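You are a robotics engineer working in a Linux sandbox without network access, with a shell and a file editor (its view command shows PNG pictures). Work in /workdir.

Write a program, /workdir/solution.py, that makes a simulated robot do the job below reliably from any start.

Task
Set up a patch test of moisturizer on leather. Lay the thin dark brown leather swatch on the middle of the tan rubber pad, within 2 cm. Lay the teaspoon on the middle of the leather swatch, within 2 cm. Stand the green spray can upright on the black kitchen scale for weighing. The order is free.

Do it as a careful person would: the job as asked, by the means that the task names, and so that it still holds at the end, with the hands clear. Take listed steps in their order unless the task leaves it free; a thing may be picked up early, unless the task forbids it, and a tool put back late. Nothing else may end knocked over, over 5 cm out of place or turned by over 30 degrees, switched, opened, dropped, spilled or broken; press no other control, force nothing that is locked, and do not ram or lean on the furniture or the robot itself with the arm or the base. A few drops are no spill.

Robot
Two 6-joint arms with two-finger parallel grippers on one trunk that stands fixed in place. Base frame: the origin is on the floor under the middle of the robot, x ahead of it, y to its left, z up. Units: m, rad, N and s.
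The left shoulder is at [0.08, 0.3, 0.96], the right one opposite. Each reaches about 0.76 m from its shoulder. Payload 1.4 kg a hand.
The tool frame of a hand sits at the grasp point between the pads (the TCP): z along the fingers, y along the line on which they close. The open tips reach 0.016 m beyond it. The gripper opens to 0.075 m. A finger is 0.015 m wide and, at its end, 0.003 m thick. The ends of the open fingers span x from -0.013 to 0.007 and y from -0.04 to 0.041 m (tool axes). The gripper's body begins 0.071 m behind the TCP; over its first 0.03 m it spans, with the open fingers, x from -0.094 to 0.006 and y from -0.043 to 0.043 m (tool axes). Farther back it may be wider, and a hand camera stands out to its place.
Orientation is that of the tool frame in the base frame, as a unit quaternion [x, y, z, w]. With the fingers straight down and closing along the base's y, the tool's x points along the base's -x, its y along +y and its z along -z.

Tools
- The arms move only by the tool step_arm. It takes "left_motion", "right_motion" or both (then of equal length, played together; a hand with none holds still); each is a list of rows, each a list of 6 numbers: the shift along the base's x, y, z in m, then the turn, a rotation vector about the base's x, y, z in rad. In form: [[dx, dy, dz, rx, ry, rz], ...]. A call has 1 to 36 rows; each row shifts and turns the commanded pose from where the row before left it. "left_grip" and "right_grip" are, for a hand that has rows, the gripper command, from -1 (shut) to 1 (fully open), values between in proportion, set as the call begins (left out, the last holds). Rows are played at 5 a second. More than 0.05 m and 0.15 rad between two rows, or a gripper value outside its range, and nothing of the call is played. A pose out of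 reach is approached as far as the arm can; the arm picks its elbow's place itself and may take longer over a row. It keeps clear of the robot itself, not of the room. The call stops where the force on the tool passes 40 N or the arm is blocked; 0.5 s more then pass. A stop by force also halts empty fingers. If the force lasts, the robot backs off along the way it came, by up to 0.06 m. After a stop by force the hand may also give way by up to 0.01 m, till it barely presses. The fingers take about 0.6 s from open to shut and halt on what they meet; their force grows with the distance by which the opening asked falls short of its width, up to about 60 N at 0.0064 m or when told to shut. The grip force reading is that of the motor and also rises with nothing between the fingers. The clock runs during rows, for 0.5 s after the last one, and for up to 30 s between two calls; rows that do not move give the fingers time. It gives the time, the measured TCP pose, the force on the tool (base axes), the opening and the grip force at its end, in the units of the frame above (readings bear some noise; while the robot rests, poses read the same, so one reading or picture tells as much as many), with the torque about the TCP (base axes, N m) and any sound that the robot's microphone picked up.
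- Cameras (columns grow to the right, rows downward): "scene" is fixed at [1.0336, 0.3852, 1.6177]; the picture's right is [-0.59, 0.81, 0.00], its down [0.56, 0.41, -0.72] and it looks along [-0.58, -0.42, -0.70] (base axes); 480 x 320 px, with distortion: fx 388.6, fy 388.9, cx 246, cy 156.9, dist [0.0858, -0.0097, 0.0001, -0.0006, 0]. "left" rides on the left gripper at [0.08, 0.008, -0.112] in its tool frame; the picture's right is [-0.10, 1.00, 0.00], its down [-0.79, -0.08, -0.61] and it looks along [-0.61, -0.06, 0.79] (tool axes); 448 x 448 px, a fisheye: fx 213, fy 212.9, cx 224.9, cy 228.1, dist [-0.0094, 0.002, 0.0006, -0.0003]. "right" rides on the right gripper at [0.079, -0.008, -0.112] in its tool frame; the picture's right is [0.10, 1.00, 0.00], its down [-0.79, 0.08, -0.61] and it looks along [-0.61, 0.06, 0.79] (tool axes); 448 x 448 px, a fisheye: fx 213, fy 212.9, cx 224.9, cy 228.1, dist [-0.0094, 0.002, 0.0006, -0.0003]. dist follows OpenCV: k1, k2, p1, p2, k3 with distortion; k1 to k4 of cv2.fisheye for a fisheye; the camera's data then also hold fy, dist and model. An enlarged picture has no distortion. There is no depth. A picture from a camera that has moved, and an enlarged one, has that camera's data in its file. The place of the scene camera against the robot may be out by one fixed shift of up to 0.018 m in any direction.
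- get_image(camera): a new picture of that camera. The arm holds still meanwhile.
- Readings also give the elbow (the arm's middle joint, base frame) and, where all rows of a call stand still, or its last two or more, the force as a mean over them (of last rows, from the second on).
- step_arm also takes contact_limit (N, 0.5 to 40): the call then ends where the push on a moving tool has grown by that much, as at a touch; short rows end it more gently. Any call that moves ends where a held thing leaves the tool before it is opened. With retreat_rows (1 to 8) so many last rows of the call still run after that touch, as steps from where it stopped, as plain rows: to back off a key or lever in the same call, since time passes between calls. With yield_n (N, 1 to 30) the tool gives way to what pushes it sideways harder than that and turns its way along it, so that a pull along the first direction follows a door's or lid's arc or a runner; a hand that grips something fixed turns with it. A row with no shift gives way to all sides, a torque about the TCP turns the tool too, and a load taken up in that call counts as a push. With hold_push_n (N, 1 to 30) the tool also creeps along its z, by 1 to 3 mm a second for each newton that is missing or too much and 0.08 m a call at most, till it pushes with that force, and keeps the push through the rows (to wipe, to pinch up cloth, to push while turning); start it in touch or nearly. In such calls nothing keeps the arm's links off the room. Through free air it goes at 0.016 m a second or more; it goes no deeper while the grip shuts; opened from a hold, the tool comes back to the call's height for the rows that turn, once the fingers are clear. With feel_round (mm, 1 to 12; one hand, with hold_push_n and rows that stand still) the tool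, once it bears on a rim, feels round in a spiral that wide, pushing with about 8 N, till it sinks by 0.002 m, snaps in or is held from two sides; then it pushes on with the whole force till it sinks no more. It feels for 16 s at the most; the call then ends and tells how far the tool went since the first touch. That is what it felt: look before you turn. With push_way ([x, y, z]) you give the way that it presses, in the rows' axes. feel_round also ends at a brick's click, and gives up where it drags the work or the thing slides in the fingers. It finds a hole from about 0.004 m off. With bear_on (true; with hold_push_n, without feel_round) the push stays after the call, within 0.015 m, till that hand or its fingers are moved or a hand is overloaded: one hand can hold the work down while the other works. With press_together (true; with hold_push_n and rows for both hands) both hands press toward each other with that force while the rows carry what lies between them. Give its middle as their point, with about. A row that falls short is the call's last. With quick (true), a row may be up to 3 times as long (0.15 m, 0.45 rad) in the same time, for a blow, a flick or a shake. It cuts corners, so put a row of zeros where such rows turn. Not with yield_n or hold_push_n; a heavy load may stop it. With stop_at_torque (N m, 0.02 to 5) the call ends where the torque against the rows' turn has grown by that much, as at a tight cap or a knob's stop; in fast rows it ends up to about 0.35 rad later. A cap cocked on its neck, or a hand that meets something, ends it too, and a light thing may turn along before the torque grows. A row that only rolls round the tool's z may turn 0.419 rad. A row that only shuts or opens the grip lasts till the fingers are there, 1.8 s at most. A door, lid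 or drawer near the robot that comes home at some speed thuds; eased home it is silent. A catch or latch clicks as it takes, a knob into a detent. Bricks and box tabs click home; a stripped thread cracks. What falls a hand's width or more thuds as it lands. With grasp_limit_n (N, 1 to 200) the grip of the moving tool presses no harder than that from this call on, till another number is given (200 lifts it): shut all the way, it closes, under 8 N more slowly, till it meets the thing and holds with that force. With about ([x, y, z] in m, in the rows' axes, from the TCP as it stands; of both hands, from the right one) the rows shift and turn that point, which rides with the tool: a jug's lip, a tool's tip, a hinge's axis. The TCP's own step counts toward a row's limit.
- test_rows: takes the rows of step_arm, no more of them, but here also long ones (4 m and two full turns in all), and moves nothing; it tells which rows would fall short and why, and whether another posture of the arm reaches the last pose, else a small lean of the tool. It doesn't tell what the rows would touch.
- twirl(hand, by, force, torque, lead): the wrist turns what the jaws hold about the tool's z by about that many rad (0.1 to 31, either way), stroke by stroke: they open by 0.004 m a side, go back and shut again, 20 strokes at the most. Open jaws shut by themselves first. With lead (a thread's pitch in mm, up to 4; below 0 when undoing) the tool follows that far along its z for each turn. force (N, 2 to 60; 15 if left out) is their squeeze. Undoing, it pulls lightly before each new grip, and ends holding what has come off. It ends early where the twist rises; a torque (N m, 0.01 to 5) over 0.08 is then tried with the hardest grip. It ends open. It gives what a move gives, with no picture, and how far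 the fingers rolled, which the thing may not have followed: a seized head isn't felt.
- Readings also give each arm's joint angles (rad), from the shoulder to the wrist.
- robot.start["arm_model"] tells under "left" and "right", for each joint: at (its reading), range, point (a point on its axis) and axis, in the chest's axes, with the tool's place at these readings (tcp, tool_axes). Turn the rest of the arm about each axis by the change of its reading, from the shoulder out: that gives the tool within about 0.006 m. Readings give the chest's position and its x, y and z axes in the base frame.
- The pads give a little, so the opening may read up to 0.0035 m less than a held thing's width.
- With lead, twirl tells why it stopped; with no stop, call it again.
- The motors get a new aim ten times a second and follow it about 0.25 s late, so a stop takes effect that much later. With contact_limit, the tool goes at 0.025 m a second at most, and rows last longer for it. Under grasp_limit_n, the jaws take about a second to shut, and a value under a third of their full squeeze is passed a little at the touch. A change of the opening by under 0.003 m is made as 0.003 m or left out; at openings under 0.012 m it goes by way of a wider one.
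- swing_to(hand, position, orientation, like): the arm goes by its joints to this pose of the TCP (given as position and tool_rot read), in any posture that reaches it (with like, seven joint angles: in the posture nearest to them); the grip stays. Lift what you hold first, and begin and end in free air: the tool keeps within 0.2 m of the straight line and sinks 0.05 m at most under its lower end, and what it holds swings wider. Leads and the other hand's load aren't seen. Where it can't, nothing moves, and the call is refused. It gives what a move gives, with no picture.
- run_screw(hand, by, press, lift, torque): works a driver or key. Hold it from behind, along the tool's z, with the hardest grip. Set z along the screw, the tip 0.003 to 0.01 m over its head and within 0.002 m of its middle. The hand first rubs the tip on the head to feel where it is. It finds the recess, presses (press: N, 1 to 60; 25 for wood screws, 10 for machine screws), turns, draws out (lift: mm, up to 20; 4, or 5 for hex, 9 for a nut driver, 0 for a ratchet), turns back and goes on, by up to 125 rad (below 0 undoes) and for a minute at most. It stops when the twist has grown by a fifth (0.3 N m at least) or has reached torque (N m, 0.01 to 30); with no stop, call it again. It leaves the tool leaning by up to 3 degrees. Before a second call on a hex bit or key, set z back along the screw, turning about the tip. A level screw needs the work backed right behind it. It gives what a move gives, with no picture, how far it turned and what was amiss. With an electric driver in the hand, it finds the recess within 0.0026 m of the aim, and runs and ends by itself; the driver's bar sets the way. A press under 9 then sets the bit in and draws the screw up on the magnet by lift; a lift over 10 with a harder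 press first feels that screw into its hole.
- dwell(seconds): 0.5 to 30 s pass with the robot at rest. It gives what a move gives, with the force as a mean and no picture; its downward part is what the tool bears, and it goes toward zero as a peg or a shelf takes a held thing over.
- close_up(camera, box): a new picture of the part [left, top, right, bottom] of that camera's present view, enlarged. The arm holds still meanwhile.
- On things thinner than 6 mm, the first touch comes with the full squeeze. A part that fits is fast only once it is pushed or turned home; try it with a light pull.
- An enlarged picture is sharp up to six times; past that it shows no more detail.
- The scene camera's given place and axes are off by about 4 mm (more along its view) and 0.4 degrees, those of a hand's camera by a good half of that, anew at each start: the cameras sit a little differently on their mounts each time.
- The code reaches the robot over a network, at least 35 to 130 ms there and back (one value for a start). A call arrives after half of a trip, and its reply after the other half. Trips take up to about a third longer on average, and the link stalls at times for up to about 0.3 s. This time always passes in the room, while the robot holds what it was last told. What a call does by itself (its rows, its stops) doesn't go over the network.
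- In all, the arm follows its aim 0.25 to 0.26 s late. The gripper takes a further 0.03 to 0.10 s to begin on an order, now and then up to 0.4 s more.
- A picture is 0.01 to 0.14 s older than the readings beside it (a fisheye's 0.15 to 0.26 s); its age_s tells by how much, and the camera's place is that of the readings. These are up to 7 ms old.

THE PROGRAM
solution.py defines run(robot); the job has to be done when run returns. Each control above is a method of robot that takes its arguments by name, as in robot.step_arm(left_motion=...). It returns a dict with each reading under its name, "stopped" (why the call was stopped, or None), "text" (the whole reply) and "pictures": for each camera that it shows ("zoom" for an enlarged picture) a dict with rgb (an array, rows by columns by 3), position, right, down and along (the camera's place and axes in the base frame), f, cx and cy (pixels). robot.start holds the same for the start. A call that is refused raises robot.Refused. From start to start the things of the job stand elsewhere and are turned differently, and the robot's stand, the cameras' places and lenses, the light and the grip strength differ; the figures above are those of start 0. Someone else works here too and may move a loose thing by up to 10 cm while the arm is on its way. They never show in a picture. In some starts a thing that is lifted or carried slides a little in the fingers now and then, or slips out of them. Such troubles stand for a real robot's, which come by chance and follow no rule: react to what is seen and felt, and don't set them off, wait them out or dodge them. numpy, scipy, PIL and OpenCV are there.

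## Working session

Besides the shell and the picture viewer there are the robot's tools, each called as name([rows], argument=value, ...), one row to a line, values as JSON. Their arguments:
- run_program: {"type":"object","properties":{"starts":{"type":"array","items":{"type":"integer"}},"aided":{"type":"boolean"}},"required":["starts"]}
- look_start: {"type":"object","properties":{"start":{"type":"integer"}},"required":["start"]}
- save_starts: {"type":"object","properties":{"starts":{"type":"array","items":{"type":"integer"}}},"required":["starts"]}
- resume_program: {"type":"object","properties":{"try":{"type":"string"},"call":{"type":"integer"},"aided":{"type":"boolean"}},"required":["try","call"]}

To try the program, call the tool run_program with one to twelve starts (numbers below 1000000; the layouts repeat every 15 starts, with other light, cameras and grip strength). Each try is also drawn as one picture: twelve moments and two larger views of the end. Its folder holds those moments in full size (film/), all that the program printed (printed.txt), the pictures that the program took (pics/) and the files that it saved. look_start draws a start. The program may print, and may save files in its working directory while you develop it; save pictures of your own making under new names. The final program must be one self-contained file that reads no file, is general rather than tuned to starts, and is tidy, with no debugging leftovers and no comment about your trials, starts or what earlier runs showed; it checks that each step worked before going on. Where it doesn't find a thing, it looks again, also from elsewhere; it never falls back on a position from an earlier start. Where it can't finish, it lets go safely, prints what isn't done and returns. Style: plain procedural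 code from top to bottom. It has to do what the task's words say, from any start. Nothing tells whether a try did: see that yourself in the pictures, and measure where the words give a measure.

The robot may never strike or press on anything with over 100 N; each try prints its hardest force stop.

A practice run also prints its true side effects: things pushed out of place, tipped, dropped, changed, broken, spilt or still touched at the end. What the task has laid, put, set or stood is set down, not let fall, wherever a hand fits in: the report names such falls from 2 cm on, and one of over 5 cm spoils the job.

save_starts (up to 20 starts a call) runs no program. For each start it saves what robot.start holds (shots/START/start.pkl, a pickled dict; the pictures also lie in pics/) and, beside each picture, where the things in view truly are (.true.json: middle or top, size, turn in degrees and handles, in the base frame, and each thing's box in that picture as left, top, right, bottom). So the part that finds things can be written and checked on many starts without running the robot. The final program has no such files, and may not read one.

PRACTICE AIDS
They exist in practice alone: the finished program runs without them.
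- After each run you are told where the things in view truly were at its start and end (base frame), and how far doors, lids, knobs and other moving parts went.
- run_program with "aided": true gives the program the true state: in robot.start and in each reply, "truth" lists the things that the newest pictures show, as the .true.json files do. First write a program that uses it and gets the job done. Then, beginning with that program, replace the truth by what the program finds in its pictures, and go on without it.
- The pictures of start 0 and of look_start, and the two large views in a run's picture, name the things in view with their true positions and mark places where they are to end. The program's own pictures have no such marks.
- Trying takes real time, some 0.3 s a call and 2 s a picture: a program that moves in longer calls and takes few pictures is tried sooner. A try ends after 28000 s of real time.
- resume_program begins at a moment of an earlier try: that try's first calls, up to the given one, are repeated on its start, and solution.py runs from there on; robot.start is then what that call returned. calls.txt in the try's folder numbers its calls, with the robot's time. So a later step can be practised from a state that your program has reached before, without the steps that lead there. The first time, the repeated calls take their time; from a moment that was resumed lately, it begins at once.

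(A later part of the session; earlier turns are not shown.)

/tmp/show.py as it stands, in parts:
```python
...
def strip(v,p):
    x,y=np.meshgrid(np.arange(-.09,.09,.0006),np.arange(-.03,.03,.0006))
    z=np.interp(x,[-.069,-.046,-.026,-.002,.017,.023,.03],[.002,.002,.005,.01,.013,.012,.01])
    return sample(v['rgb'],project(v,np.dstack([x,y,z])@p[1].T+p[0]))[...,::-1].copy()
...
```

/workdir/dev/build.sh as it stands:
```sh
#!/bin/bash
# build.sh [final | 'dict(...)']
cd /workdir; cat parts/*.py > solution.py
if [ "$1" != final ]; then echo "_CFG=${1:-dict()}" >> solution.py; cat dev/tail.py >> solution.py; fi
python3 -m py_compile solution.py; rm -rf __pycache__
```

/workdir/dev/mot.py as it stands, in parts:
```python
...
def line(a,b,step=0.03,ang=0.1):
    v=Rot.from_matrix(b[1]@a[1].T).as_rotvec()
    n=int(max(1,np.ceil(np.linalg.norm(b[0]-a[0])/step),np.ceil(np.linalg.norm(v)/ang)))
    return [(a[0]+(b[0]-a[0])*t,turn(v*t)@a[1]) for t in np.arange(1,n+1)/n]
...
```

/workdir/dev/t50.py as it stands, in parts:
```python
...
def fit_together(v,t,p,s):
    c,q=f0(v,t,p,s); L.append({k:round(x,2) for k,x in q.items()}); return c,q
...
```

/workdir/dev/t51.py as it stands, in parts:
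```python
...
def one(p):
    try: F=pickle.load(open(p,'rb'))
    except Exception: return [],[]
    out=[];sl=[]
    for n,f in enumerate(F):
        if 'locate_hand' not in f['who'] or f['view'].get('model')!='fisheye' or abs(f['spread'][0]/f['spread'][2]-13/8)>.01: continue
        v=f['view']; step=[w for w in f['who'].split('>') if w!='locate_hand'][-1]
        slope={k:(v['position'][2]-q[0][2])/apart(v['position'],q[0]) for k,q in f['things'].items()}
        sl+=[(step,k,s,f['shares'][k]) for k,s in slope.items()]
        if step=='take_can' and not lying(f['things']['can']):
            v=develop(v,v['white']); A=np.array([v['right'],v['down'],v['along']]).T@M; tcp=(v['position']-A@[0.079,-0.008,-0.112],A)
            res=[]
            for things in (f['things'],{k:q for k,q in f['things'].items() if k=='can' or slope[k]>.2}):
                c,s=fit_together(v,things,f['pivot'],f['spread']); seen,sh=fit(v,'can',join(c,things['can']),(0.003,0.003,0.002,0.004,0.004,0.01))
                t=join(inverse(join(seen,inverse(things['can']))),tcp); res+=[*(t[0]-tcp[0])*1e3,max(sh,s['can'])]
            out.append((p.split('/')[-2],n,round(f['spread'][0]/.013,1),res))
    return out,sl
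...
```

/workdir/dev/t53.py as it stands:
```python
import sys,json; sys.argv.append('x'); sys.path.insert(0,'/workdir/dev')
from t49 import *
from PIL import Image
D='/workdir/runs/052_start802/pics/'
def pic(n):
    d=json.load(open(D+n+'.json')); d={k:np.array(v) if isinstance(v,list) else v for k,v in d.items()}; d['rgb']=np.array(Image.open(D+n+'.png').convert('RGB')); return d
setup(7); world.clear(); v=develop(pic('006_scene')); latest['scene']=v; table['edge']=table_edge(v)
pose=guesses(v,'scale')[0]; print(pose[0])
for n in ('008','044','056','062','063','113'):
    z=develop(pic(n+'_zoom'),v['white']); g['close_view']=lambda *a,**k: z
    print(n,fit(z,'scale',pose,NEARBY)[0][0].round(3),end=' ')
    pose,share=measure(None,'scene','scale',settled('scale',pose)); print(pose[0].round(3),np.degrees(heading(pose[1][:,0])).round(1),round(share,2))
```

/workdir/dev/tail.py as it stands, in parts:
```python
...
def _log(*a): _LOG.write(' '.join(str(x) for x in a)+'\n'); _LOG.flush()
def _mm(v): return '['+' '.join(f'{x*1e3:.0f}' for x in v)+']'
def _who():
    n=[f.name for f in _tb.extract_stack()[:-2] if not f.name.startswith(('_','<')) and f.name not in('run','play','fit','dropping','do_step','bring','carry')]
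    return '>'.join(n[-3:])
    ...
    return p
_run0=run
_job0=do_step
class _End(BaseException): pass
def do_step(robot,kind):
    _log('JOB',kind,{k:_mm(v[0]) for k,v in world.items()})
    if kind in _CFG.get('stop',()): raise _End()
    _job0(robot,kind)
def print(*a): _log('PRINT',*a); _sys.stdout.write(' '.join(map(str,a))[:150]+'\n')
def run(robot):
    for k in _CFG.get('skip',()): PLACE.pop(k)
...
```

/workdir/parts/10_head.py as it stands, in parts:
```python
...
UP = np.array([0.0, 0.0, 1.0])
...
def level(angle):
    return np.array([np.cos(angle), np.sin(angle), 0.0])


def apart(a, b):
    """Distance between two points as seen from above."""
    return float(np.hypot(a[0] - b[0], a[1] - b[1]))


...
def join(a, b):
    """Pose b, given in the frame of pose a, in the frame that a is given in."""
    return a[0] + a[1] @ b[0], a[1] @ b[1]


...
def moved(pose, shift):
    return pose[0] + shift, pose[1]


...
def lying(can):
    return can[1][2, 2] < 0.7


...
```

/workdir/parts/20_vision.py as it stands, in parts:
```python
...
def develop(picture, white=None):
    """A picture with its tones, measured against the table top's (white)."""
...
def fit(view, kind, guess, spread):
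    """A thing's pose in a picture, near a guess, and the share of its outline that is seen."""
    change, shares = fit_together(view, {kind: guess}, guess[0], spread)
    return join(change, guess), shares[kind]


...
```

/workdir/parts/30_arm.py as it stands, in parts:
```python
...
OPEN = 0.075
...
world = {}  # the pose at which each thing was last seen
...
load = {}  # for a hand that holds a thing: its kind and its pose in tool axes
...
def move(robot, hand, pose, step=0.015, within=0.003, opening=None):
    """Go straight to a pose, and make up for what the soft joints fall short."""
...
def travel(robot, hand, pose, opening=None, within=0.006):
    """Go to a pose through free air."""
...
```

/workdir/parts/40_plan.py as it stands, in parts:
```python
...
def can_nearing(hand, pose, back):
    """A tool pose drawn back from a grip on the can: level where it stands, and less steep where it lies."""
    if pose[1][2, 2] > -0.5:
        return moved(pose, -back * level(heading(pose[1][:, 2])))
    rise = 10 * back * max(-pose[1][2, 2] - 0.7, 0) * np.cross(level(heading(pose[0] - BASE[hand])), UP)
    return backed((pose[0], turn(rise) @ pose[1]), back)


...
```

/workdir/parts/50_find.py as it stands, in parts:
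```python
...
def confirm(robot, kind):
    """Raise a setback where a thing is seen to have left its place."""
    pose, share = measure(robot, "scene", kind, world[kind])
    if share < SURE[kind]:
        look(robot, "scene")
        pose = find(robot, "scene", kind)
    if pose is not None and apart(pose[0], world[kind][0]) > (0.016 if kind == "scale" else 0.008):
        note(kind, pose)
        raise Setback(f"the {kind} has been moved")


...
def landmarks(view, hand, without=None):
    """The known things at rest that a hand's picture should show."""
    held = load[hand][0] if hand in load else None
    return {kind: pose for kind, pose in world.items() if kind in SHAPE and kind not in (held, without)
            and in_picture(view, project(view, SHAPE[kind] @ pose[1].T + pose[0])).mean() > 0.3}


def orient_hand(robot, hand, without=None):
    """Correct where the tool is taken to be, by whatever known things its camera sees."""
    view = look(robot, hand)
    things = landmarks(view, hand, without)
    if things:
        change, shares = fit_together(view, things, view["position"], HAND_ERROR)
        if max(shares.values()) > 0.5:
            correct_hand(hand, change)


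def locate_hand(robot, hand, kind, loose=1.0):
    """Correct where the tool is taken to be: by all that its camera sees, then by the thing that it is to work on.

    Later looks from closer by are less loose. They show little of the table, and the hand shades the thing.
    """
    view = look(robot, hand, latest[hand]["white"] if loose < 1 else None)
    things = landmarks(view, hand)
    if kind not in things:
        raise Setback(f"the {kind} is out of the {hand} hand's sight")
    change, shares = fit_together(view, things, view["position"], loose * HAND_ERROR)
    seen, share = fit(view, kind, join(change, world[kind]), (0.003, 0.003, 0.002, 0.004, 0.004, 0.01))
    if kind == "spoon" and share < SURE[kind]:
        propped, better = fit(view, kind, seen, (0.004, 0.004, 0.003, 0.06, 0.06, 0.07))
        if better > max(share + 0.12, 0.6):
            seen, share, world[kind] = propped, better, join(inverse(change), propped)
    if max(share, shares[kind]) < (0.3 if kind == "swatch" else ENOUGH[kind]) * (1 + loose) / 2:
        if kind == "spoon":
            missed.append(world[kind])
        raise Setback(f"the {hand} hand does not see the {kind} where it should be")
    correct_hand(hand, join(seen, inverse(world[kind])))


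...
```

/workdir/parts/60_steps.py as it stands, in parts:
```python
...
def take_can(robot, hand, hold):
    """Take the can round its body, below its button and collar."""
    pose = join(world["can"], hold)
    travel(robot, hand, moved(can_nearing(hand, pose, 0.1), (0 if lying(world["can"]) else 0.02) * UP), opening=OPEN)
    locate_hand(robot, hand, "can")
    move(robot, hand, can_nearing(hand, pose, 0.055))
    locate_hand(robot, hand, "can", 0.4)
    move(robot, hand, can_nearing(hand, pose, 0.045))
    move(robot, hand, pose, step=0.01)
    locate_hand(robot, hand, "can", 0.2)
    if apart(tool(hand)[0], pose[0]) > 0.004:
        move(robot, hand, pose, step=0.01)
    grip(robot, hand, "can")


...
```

View /workdir/dev/m.png

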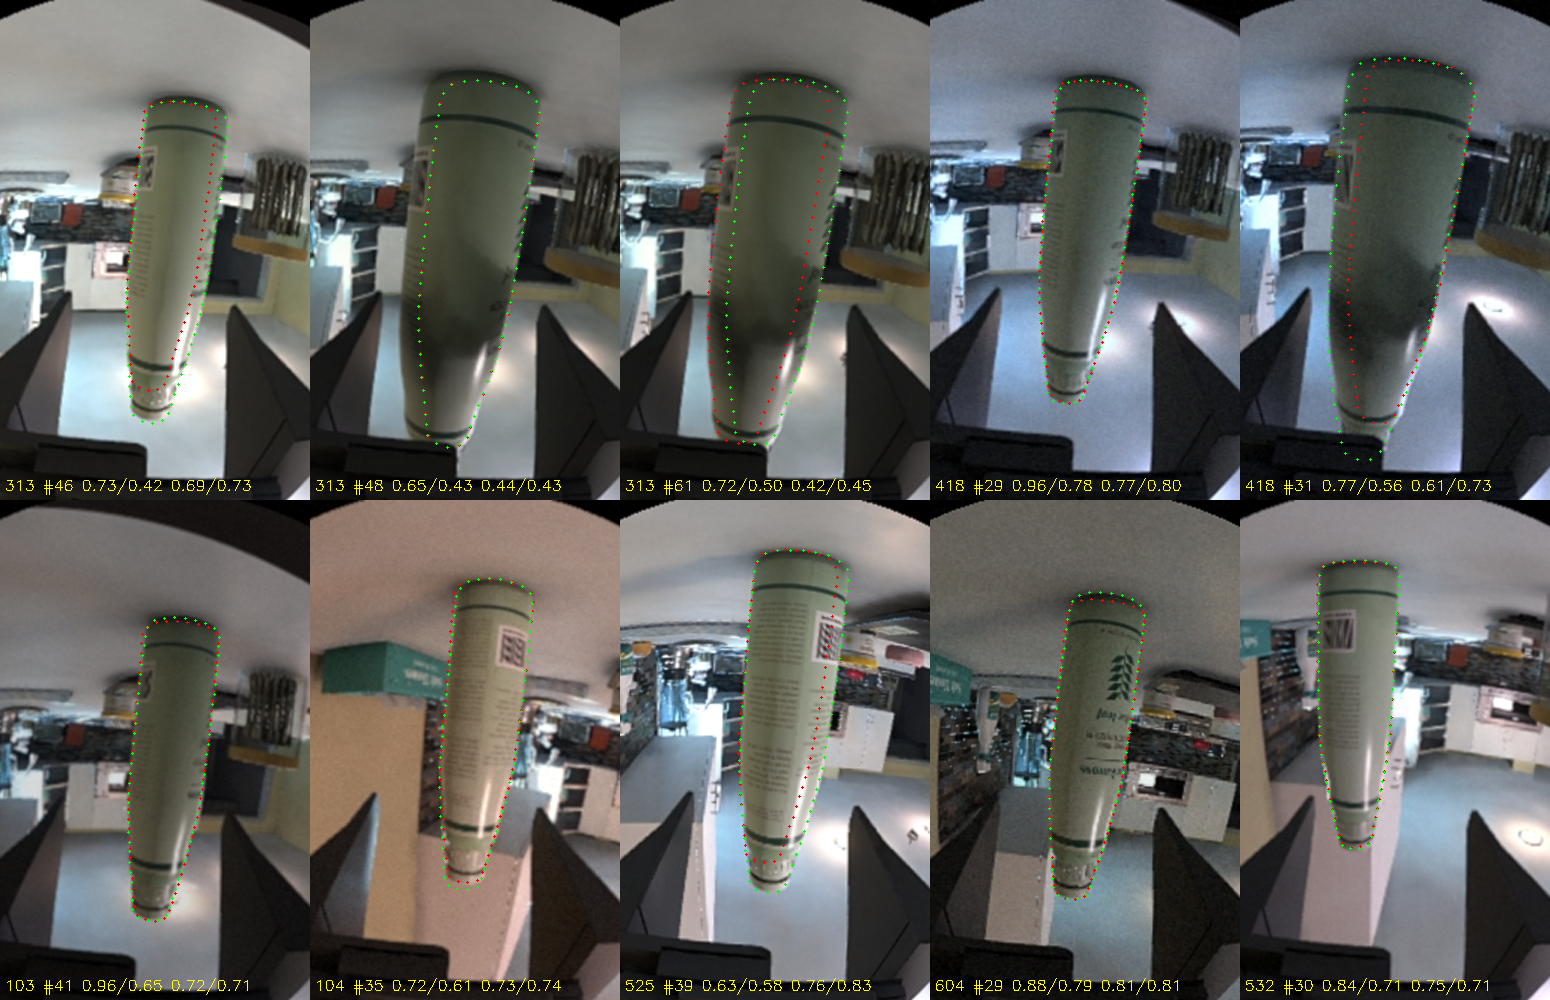

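```bash
cd /workdir && sed -e "s/step=='take_can' and not lying(f\['things'\]\['can'\])/step=='take_spoon' and any(s<=.21 and k in FLAT for k,s in slope.items())/" -e "s/if k=='can' or slope\[k\]>.2/if k not in FLAT or slope[k]>.21/" -e "s/fit(v,'can',join(c,things\['can'\])/fit(v,'spoon',join(c,things['spoon'])/; s/inverse(things\['can'\])/inverse(things['spoon'])/; s/s\['can'\]/s['spoon']/; s/max()>7/max()>3/" -e "s/\[-110:\]/[-90:]/" dev/t51.py > dev/t53.py; OMP_NUM_THREADS=1 timeout 570 python3 dev/t53.py | grep -v "^('[a-z]"
```

```text
1 21 with [-4.9  0.  -1.1] [11.   5.7  4.3] without [-3.7 -0.1 -0.1] [10.3  5.8  4.3] min share 0.74 0.74
0.4 70 with [-0.4 -0.1 -0. ] [2.9 1.5 1.3] without [-0.8 -0.1  0.6] [2.8 1.6 1.3] min share 0.69 0.73
0.2 96 with [ 0.4 -0.5  0.2] [1.6 1.1 0.7] without [ 0.  -0.4  0.5] [1.3 1.1 0.7] min share 0.59 0.58
('029_start307', 64, np.float64(1.0)) [-8.98, 0.64, -1.71, 0.95, -3.71, 0.86, -0.62, 0.98]
('029_start307', 66, np.float64(0.4)) [-6.96, -2.45, -1.18, 0.89, 0.14, -2.6, -1.19, 0.95]
('029_start307', 68, np.float64(0.2)) [2.76, 0.37, -0.44, 0.74, -0.69, 0.4, 0.33, 0.72]
('029_start308', 50, np.float64(0.2)) [-3.17, 0.23, -2.5, 0.82, 0.83, 0.13, -1.74, 0.86]
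('034_start418', 56, np.float64(0.4)) [0.1, 2.05, -0.02, 0.04, 4.23, -0.46, -1.48, 0.05]
('034_start513', 94, np.float64(0.4)) [-3.49, 2.56, -4.81, 0.03, 1.82, -3.13, -1.82, 0.05]
('034_start525', 279, np.float64(0.4)) [4.48, 1.84, -5.02, 0.9, -0.73, 3.77, -2.4, 0.89]
('034_start525', 281, np.float64(0.2)) [4.23, -1.87, -1.55, 0.92, 0.21, -0.44, -0.25, 0.91]
('034_start525', 285, np.float64(0.2)) [2.78, -0.91, -0.86, 0.9, -0.79, 0.31, 0.24, 0.89]
('036_start513', 53, np.float64(0.4)) [-9.09, 0.06, 1.85, 0.89, -0.49, -0.37, 0.89, 0.84]
('036_start532', 187, np.float64(1.0)) [-33.88, 25.06, 5.32, 0.26, -21.35, 21.2, 1.29, 0.28]
('036_start532', 295, np.float64(1.0)) [-23.55, 20.33, -0.95, 0.26, -19.19, 22.91, 0.95, 0.24]
('036_start532', 337, np.float64(1.0)) [-36.64, 24.04, 5.14, 0.25, -22.86, 22.62, -1.75, 0.27]
('039_start532', 185, np.float64(1.0)) [-35.28, 23.74, 3.48, 0.34, -25.17, 21.45, -1.76, 0.36]
('040_start532', 102, np.float64(0.4)) [-1.01, -1.14, -0.35, 0.74, -13.43, 2.87, 1.39, 0.77]
('041_start601', 50, np.float64(1.0)) [-3.0, -0.66, -1.31, 0.87, 0.57, -1.04, 0.95, 0.92]
('041_start601', 52, np.float64(0.4)) [9.37, -1.47, -1.78, 0.86, 6.3, -1.2, -0.01, 0.84]
('041_start601', 112, np.float64(1.0)) [-18.06, -7.21, 4.35, 0.04, -19.3, -0.71, 6.62, 0.05]
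('041_start606', 94, np.float64(0.4)) [1.0, 4.33, 1.97, 0.04, 5.13, -3.72, 0.21, 0.05]
('041_start607', 52, np.float64(1.0)) [-16.53, -2.69, 7.39, 0.9, -3.53, -1.85, 7.58, 0.95]
('041_start607', 68, np.float64(1.0)) [-9.34, -6.46, 3.98, 0.84, -2.81, -6.78, 5.33, 0.92]
('041_start608', 89, np.float64(0.4)) [-2.35, 1.81, 0.99, 0.77, -7.25, 2.92, 3.78, 0.81]
('041_start608', 109, np.float64(0.2)) [-2.62, -3.76, 0.6, 0.65, 1.87, -2.54, 1.37, 0.66]
('046_start608', 195, np.float64(1.0)) [-26.24, 28.68, 0.84, 0.03, -12.22, 9.39, -8.45, 0.03]
```

```bash
cd /workdir && cat > dev/t54.py <<'E'
import sys,glob,pickle,collections
from multiprocessing import Pool
for f in sorted(glob.glob('/workdir/parts/*.py')): exec(open(f).read())
cv2.setNumThreads(1)
def one(p):
    try: F=pickle.load(open(p,'rb'))
    except Exception: return []
    out=[]; rng=np.random.default_rng(len(F))
    for n,f in enumerate(F):
        if 'locate_hand' not in f['who'] or 'take_can' not in f['who'] or abs(f['spread'][0]/f['spread'][2]-13/8)>.01: continue
        v=develop(f['view'],f['view']['white']); can=f['things']['can']; res=[]
        others={k:q for k,q in f['things'].items() if k!='can' and (v['position'][2]-q[0][2])>.21*apart(v['position'],q[0])}
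        off=moved(can,rng.uniform(.04,.1)*level(rng.uniform(0,7))); ref=None
        for g,oth in ((can,others),(off,others),(off,f['things'])):
            c,s=fit_together(v,dict(oth,can=g),f['pivot'],f['spread']); seen,sh=fit(v,'can',join(c,g),(0.003,0.003,0.002,0.004,0.004,0.01))
            mid=seen[0]+.118*seen[1][:,2]; ref=mid if ref is None else ref
            res+=[max(sh,s['can']),np.linalg.norm(mid-ref)]
        out.append((p.split('/')[-2],n,round(f['spread'][0]/.013,1),lying(can),res))
    return out
if __name__=='__main__':
    P=sorted(glob.glob('/workdir/runs/*/fits.pkl'))[-150:]
    with Pool(2) as pool: O=[o for r in pool.map(one,P) for o in r]
    for l in (1,.4,.2):
        a=np.array([o[4] for o in O if o[2]==l]); 
        print(l,len(a),'lowest',np.sort(a[:,0])[:16].round(2))
        for j in (2,4): print('   wrong',np.sort(a[a[:,j+1]>.012,j])[::-1][:60:4].round(2), (a[:,j+1]>.012).sum())
    print([(o[0][:3]+o[0][9:],o[1],float(o[2]),bool(o[3]),round(o[4][0],2)) for o in O if o[4][0]<.62])
E
OMP_NUM_THREADS=1 timeout 575 python3 dev/t54.py
```

```text
1 132 lowest [0.58 0.59 0.61 0.62 0.63 0.65 0.66 0.66 0.68 0.68 0.68 0.68 0.7  0.7
 0.71 0.71]
   wrong [0.9  0.68 0.65 0.63 0.62 0.6  0.59 0.56 0.53 0.51 0.49 0.4  0.37 0.32
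 0.3 ] 79
   wrong [0.9  0.71 0.68 0.63 0.61 0.58 0.54 0.52 0.5  0.47 0.45 0.43 0.38 0.34
 0.33] 90
0.4 132 lowest [0.44 0.45 0.64 0.64 0.66 0.66 0.67 0.7  0.7  0.7  0.7  0.71 0.71 0.71
 0.72 0.72]
   wrong [0.65 0.59 0.56 0.52 0.5  0.47 0.44 0.44 0.39 0.38 0.35 0.34 0.33 0.31
 0.28] 132
   wrong [0.76 0.58 0.56 0.51 0.49 0.48 0.46 0.43 0.41 0.39 0.38 0.35 0.34 0.33
 0.31] 132
0.2 132 lowest [0.38 0.41 0.49 0.58 0.6  0.62 0.62 0.62 0.63 0.63 0.63 0.65 0.65 0.66
 0.66 0.66]
   wrong [0.57 0.43 0.41 0.39 0.37 0.35 0.34 0.32 0.31 0.3  0.28 0.27 0.26 0.24
 0.23] 132
   wrong [0.62 0.48 0.45 0.41 0.39 0.37 0.36 0.35 0.33 0.32 0.31 0.3  0.29 0.29
 0.27] 132
[('01816', 32, 0.2, False, 0.38), ('02174', 41, 1.0, False, 0.61), ('027108', 29, 1.0, False, 0.59), ('029313', 48, 0.4, False, 0.44), ('029313', 50, 0.2, False, 0.41), ('029313', 61, 0.4, False, 0.45), ('029313', 63, 0.2, False, 0.49), ('036504', 34, 0.2, False, 0.62), ('037532', 34, 0.2, False, 0.58), ('046608', 163, 1.0, False, 0.58), ('050532', 34, 0.2, False, 0.6)]
```

```bash
cd /workdir && cat runs/*/printed.txt | grep -E "has been moved|does not see|missed|slid|slipped" | sed 's/left\|right/X/' | sort | uniq -c | sort -rn | head -20; grep -lE "does not see the can|can has been moved" runs/*/printed.txt | tr '\n' ' '; echo; grep -lE "(pad|scale|swatch) has been moved" runs/*/printed.txt | tr '\n' ' '; ls runs | wc -l
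```

```text
     81 the X hand does not see the spoon where it should be
     64 the spoon has slipped out of the X hand
     33 the X hand does not see the swatch where it should be
     29 the can has slid down in the fingers
     18 the swatch has slipped out of the X hand
     11 the X hand does not see the can where it should be
      9 the scale has been moved
      7 the can has slipped out of the X hand
      6 no way to slide the swatch
      3 the X hand has missed the can
      2 the swatch has been moved
      2 the X hand has missed the spoon
      2     raise Setback(f"the {hand} hand does not see the {kind} where it should be")
      1 {'stopped': None, 'text': 'every row is in reach', 'every row is in reach': '', 'truth': [{'name': 'dry leather swatch', 'centre': [0.61, -0.07, 1.01], 'size': [0.122, 0.152, 0.002], 'yaw': -90.0, 'tilt': 0, 'foot_top_z': [1.009, 1.011]}, {'name': 'silicone swatch pad', 'centre': [0.522, 0.104, 0.92], 'size': [0.15, 0.2, 0.012], 'yaw': 172.0, 'tilt': 0, 'foot_top_z': [0.914, 0.926]}, {'name': 'teaspoon', 'centre': [0.616, 0.264, 0.921], 'size': [0.14, 0.029, 0.014], 'yaw': 0.0, 'tilt': 0, 'foot_top_z': [0.914, 0.928], 'handles': [[0.597, 0.264, 0.921]]}, {'name': 'aloe moisturizer spray', 'centre': [0.666, -0.235, 1.009], 'size': [0.052, 0.052, 0.191], 'yaw': 87.0, 'tilt': 0, 'foot_top_z': [0.914, 1.105]}, {'name': 'kitchen scale pan', 'top': [0.744, -0.032, 0.932], 'size': [0.146, 0.14], 'yaw': 0.0}, {'name': 'cotton bud pot', 'centre': [0.61, -0.07, 0.961], 'size': [0.074, 0.074, 0.095], 'yaw': -90.0, 'tilt': 0, 'foot_top_z': [0.914, 1.009]}, {'name': 'aloe spray collar', 'centre': [0.666, -0.235, 1.111], 'handles': [[0.666, -0.235, 1.113]], 'moves': 'turns', 'axis': [0.0, 0.0, 1.0], 'pivot': [0.666, -0.235, 1.104], 'now':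 0.0, 'shut_open': [0.0, 35.0]}, {'name': 'aloe spray button', 'centre': [0.666, -0.235, 1.126], 'handles': [[0.666, -0.235, 1.136]], 'moves': 'slides', 'axis': [0.0, 0.0, -1.0], 'now': -0.0, 'shut_open': [0.0, 0.004]}, {'name': 'kitchen scale', 'centre': [0.744, -0.05, 0.923], 'size': [0.17, 0.22, 0.018], 'yaw': 0.0, 'tilt': 0, 'foot_top_z': [0.914, 0.932]}, {'name': 'kitchen scale tare button', 'centre': [0.799, -0.136, 0.933], 'handles': [[0.799, -0.136, 0.935]], 'moves': 'slides', 'axis': [0.0, 0.0, -1.0], 'now': -0.0, 'shut_open': [0.0, 0.002]}], 'pictures': {}}
      1 <run_path>.Setback: the X hand does not see the spoon where it should be
      1 <run_path>.Setback: the X hand does not see the pad where it should be
runs/017_start16/printed.txt runs/017_start9/printed.txt runs/018_start61/printed.txt 
runs/029_start313/printed.txt runs/034_start47/printed.txt runs/034_start525/printed.txt runs/046_start532/printed.txt runs/046_start709/printed.txt 284
```

```bash
cd /workdir && python3 - <<'E'
import glob,re,numpy as np
n=0
for p in sorted(glob.glob('runs/*/log.txt')):
    T={};last='';has=False
    for l in open(p):
        if re.match(r'c\d+ ',l): last=l
        m=re.match(r'\s+TRUE (\w+) \[([^\]]*)\]',l)
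        if m:
            has=True; v=np.array([float(x) for x in m[2].split(',')]); k=m[1]
            if k in T and np.linalg.norm(v-T[k])>.012 and abs(v[2]-T[k][2])<.002 and ('take_' in last or 'park' in last or k in('pad','scale','pot')) and v[2]<1.012:
                print(p[5:-8],k,np.round((v-T[k])*1e3),last[:50].strip())
            T[k]=v
    n+=has
print(n)
E
python3 - <<'E'
from PIL import Image
import glob
W=Image.new('RGB',(480*4,640))
for r,s in enumerate((812,822)):
    for k,p in enumerate(sorted(glob.glob(f'/workdir/runs/055_start{s}/pics/*_scene.png'))[-4:]): W.paste(Image.open(p),(480*k,320*r))
W.save('/workdir/dev/m.png')
E
```

```text
008_start0 spoon [33. 73.  0.] c98 t125.7 take_spoon>move l n8 d=[20 -0 -51] p=[6
009_start0 spoon [-11. -10.   0.] c93 t107.4 take_spoon>grip>move l n4 d=[0 0 40] p=
009_start0 spoon [-12.  17.   1.] c159 t173.6 take_spoon>grip>move l n4 d=[0 0 40] p
010_start1 spoon [ -5. -62.   0.] c84 t98.3 bring>take_spoon>travel l n9 d=[207 -34
010_start6 spoon [-56. -22.   0.] c82 t102.1 bring>take_spoon>travel l n6 d=[139 -28
010_start7 spoon [21. 59.  0.] c84 t103.2 bring>take_spoon>travel l n12 d=[221 -2
017_start14 spoon [-89. -34.   0.] c83 t98.1 take_spoon>move l n6 d=[11 -8 -36] p=[48
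017_start15 scale [ 2. 15.  0.] c59 t77.2 stand_can>travel r n13 d=[41 174 12] p=[
017_start17 spoon [27. 91.  0.] c92 t104.5 take_spoon>travel l n9 d=[128 -163 -92]
017_start8 can [13. -1.  1.] c53 t62.8 take_can>move r n7 d=[88 -4 0] p=[536 -3
018_start62 spoon [ 40. -45.   0.] c112 t121.4 take_spoon>travel l n9 d=[131 -160 -95
021_start65 spoon [ 50. -23.   0.] c87 t93.2 take_spoon>travel l n5 d=[121 24 -87] p=
021_start67 spoon [ 19. -58.   0.] c106 t103.8 take_spoon>travel l n11 d=[230 -201 -1
021_start75 spoon [-41.  64.   0.] c112 t135.5 take_spoon>travel l n11 d=[283 -91 -88
023_start84 spoon [ 52. -33.   0.] c47 t58.1 take_spoon>move l n7 d=[2 -7 -39] p=[420
026_start97 pad [22.  7.  0.] c126 t136.6 slide_swatch r n6 d=[29 4 0] p=[534 -5
027_start102 spoon [-45.  51.   0.] c83 t107.3 take_spoon>travel l n10 d=[261 82 -87]
029_start309 spoon [ 22. -84.   0.] c82 t104.9 take_spoon>travel l n7 d=[124 96 -101]
034_start40 spoon [59. -9.  0.] c95 t116.3 take_spoon>travel l n9 d=[196 -116 -98]
034_start40 spoon [28. -4.  0.] c96 t117.4 take_spoon>travel>move l n2 d=[4 -7 -4]
034_start418 spoon [ 52. -53.   0.] c88 t117.0 take_spoon>move l n7 d=[5 -4 -41] p=[46
034_start513 spoon [53. 50.  0.] c120 t152.2 take_spoon>move l n7 d=[14 -7 -43] p=[
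034_start525 spoon [24. 89.  0.] c283 t311.5 take_spoon>travel l n13 d=[302 -83 -98
034_start529 spoon [ 1. 55.  0.] c119 t145.1 take_spoon>travel l n7 d=[151 -51 -89]
036_start504 spoon [-8. 52.  0.] c79 t116.8 take_spoon>travel l n7 d=[126 105 -92]
041_start601 spoon [55. 24.  0.] c213 t261.0 take_spoon>travel l n10 d=[166 -137 -1
041_start601 spoon [28.  9.  0.] c214 t262.0 take_spoon>travel>move l n2 d=[-1 2 -6
041_start606 spoon [ 13. -57.   0.] c117 t133.6 take_spoon>move l n6 d=[4 0 -38] p=[44
041_start608 spoon [  0. -13.   0.] c197 t224.9 take_spoon>grip l n7 d=[0 0 0] p=[597
041_start609 spoon [-14.  49.   0.] c115 t131.9 take_spoon>travel l n7 d=[141 91 -98]
046_start608 spoon [-32.  62.   0.] c181 t320.0 take_spoon>travel l n12 d=[289 -55 -11
201
```

View /workdir/dev/m.png

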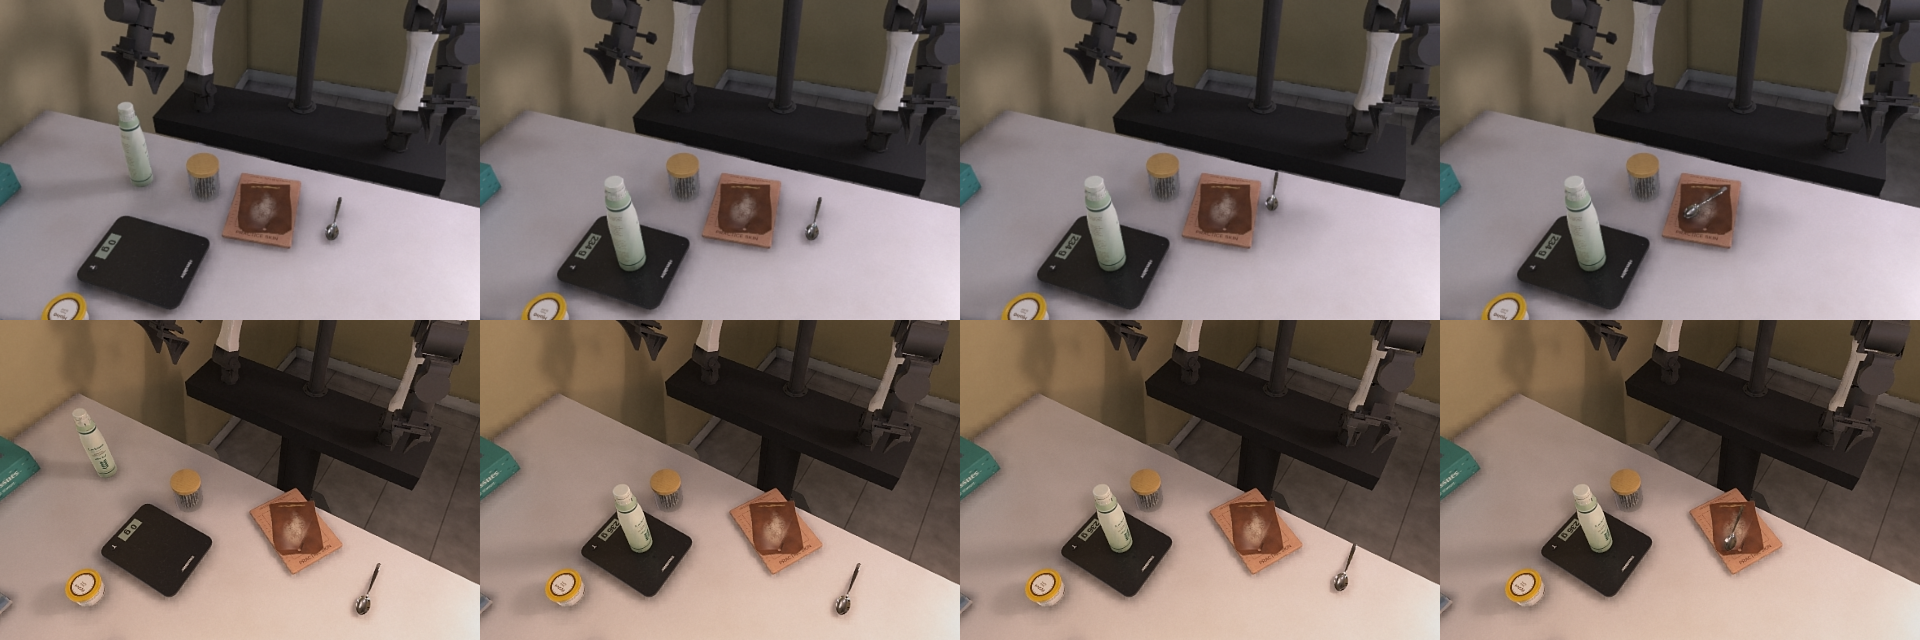

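```bash
cd /workdir && cat dev/ed.py | head -20; python3 - <<'E'
def sub(p,a,b):
    s=open(p).read(); assert s.count(a)==1,(p,a,s.count(a)); open(p,'w').write(s.replace(a,b))
F='/workdir/parts/50_find.py'; S='/workdir/parts/60_steps.py'
sub(F,'''(0.016 if kind == "scale" else 0.008)''','''(0.016 if kind in ("scale", "can") else 0.008)''')
sub(F,'''def orient_hand(''','''def edge_on(view, kind):
    """Whether a flat thing is seen from so low that its outline would fit any line."""
    return kind != "can" and (view["position"] - world[kind][0])[2] < 0.21 * apart(view["position"], world[kind][0])


def orient_hand(''')
sub(F,'''    things = landmarks(view, hand)
    if kind not''','''    things = {other: pose for other, pose in landmarks(view, hand).items() if other == kind or not edge_on(view, other)}
    if kind not''')
sub(S,'''    pose = join(world["can"], hold)
    travel(robot, hand, moved(can_nearing(hand, pose, 0.1), (0 if lying(world["can"]) else 0.02) * UP), opening=OPEN)
    locate_hand(robot, hand, "can")
    move(robot, hand, can_nearing(hand, pose, 0.055))
    locate_hand(robot, hand, "can", 0.4)
    move(robot, hand, can_nearing(hand, pose, 0.045))
''','''    pose, upright = join(world["can"], hold), not lying(world["can"])
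    travel(robot, hand, moved(can_nearing(hand, pose, 0.1), 0.02 * upright * UP), opening=OPEN)
    for loose, back in [(1.0, 0.055), (0.4, 0.045)]:
        if upright:
            confirm(robot, "can")
        locate_hand(robot, hand, "can", loose)
        move(robot, hand, can_nearing(hand, pose, back))
''')
T='/workdir/dev/tail.py'
sub(T,'''    if kind in _CFG.get('stop',()): raise _End()
''','''    if kind in _CFG.get('stop',()): raise _End()
    if kind in _CFG.get('fool',()):
        _CFG['fool'].remove(kind); world[kind]=moved(world[kind],robot.rng.uniform(.04,.09)*level(robot.rng.uniform(1.5,4.8))); _log('FOOL',_mm(world[kind][0]))
''')
sub(T,'''_run0=run
''','''_m0=measure
def measure(robot,camera,kind,guess):
    r=_m0(robot,camera,kind,guess)
    if kind=='can' and 'confirm' in _who(): _log('CONF',round(r[1],2),round(1e3*apart(r[0][0],world[kind][0])))
    return r
_run0=run
''')
E
dev/build.sh "dict(stop=('spoon',))"; awk 'length>125' parts/*.py | wc -l
```

```text
def sub(f,a,b,n=1):
    s=open(f).read(); assert s.count(a)>=1,(f,a); open(f,'w').write(s.replace(a,b) if n==0 else s.replace(a,b,n))
def cut(f,a,b,new):
    s=open(f).read(); i=s.index(a); j=s.index(b,i) if b else len(s); open(f,'w').write(s[:i]+new+s[j:])
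H,V,A,P,F,S=['/workdir/parts/'+n for n in ('10_head.py','20_vision.py','30_arm.py','40_plan.py','50_find.py','60_steps.py')]
0
```

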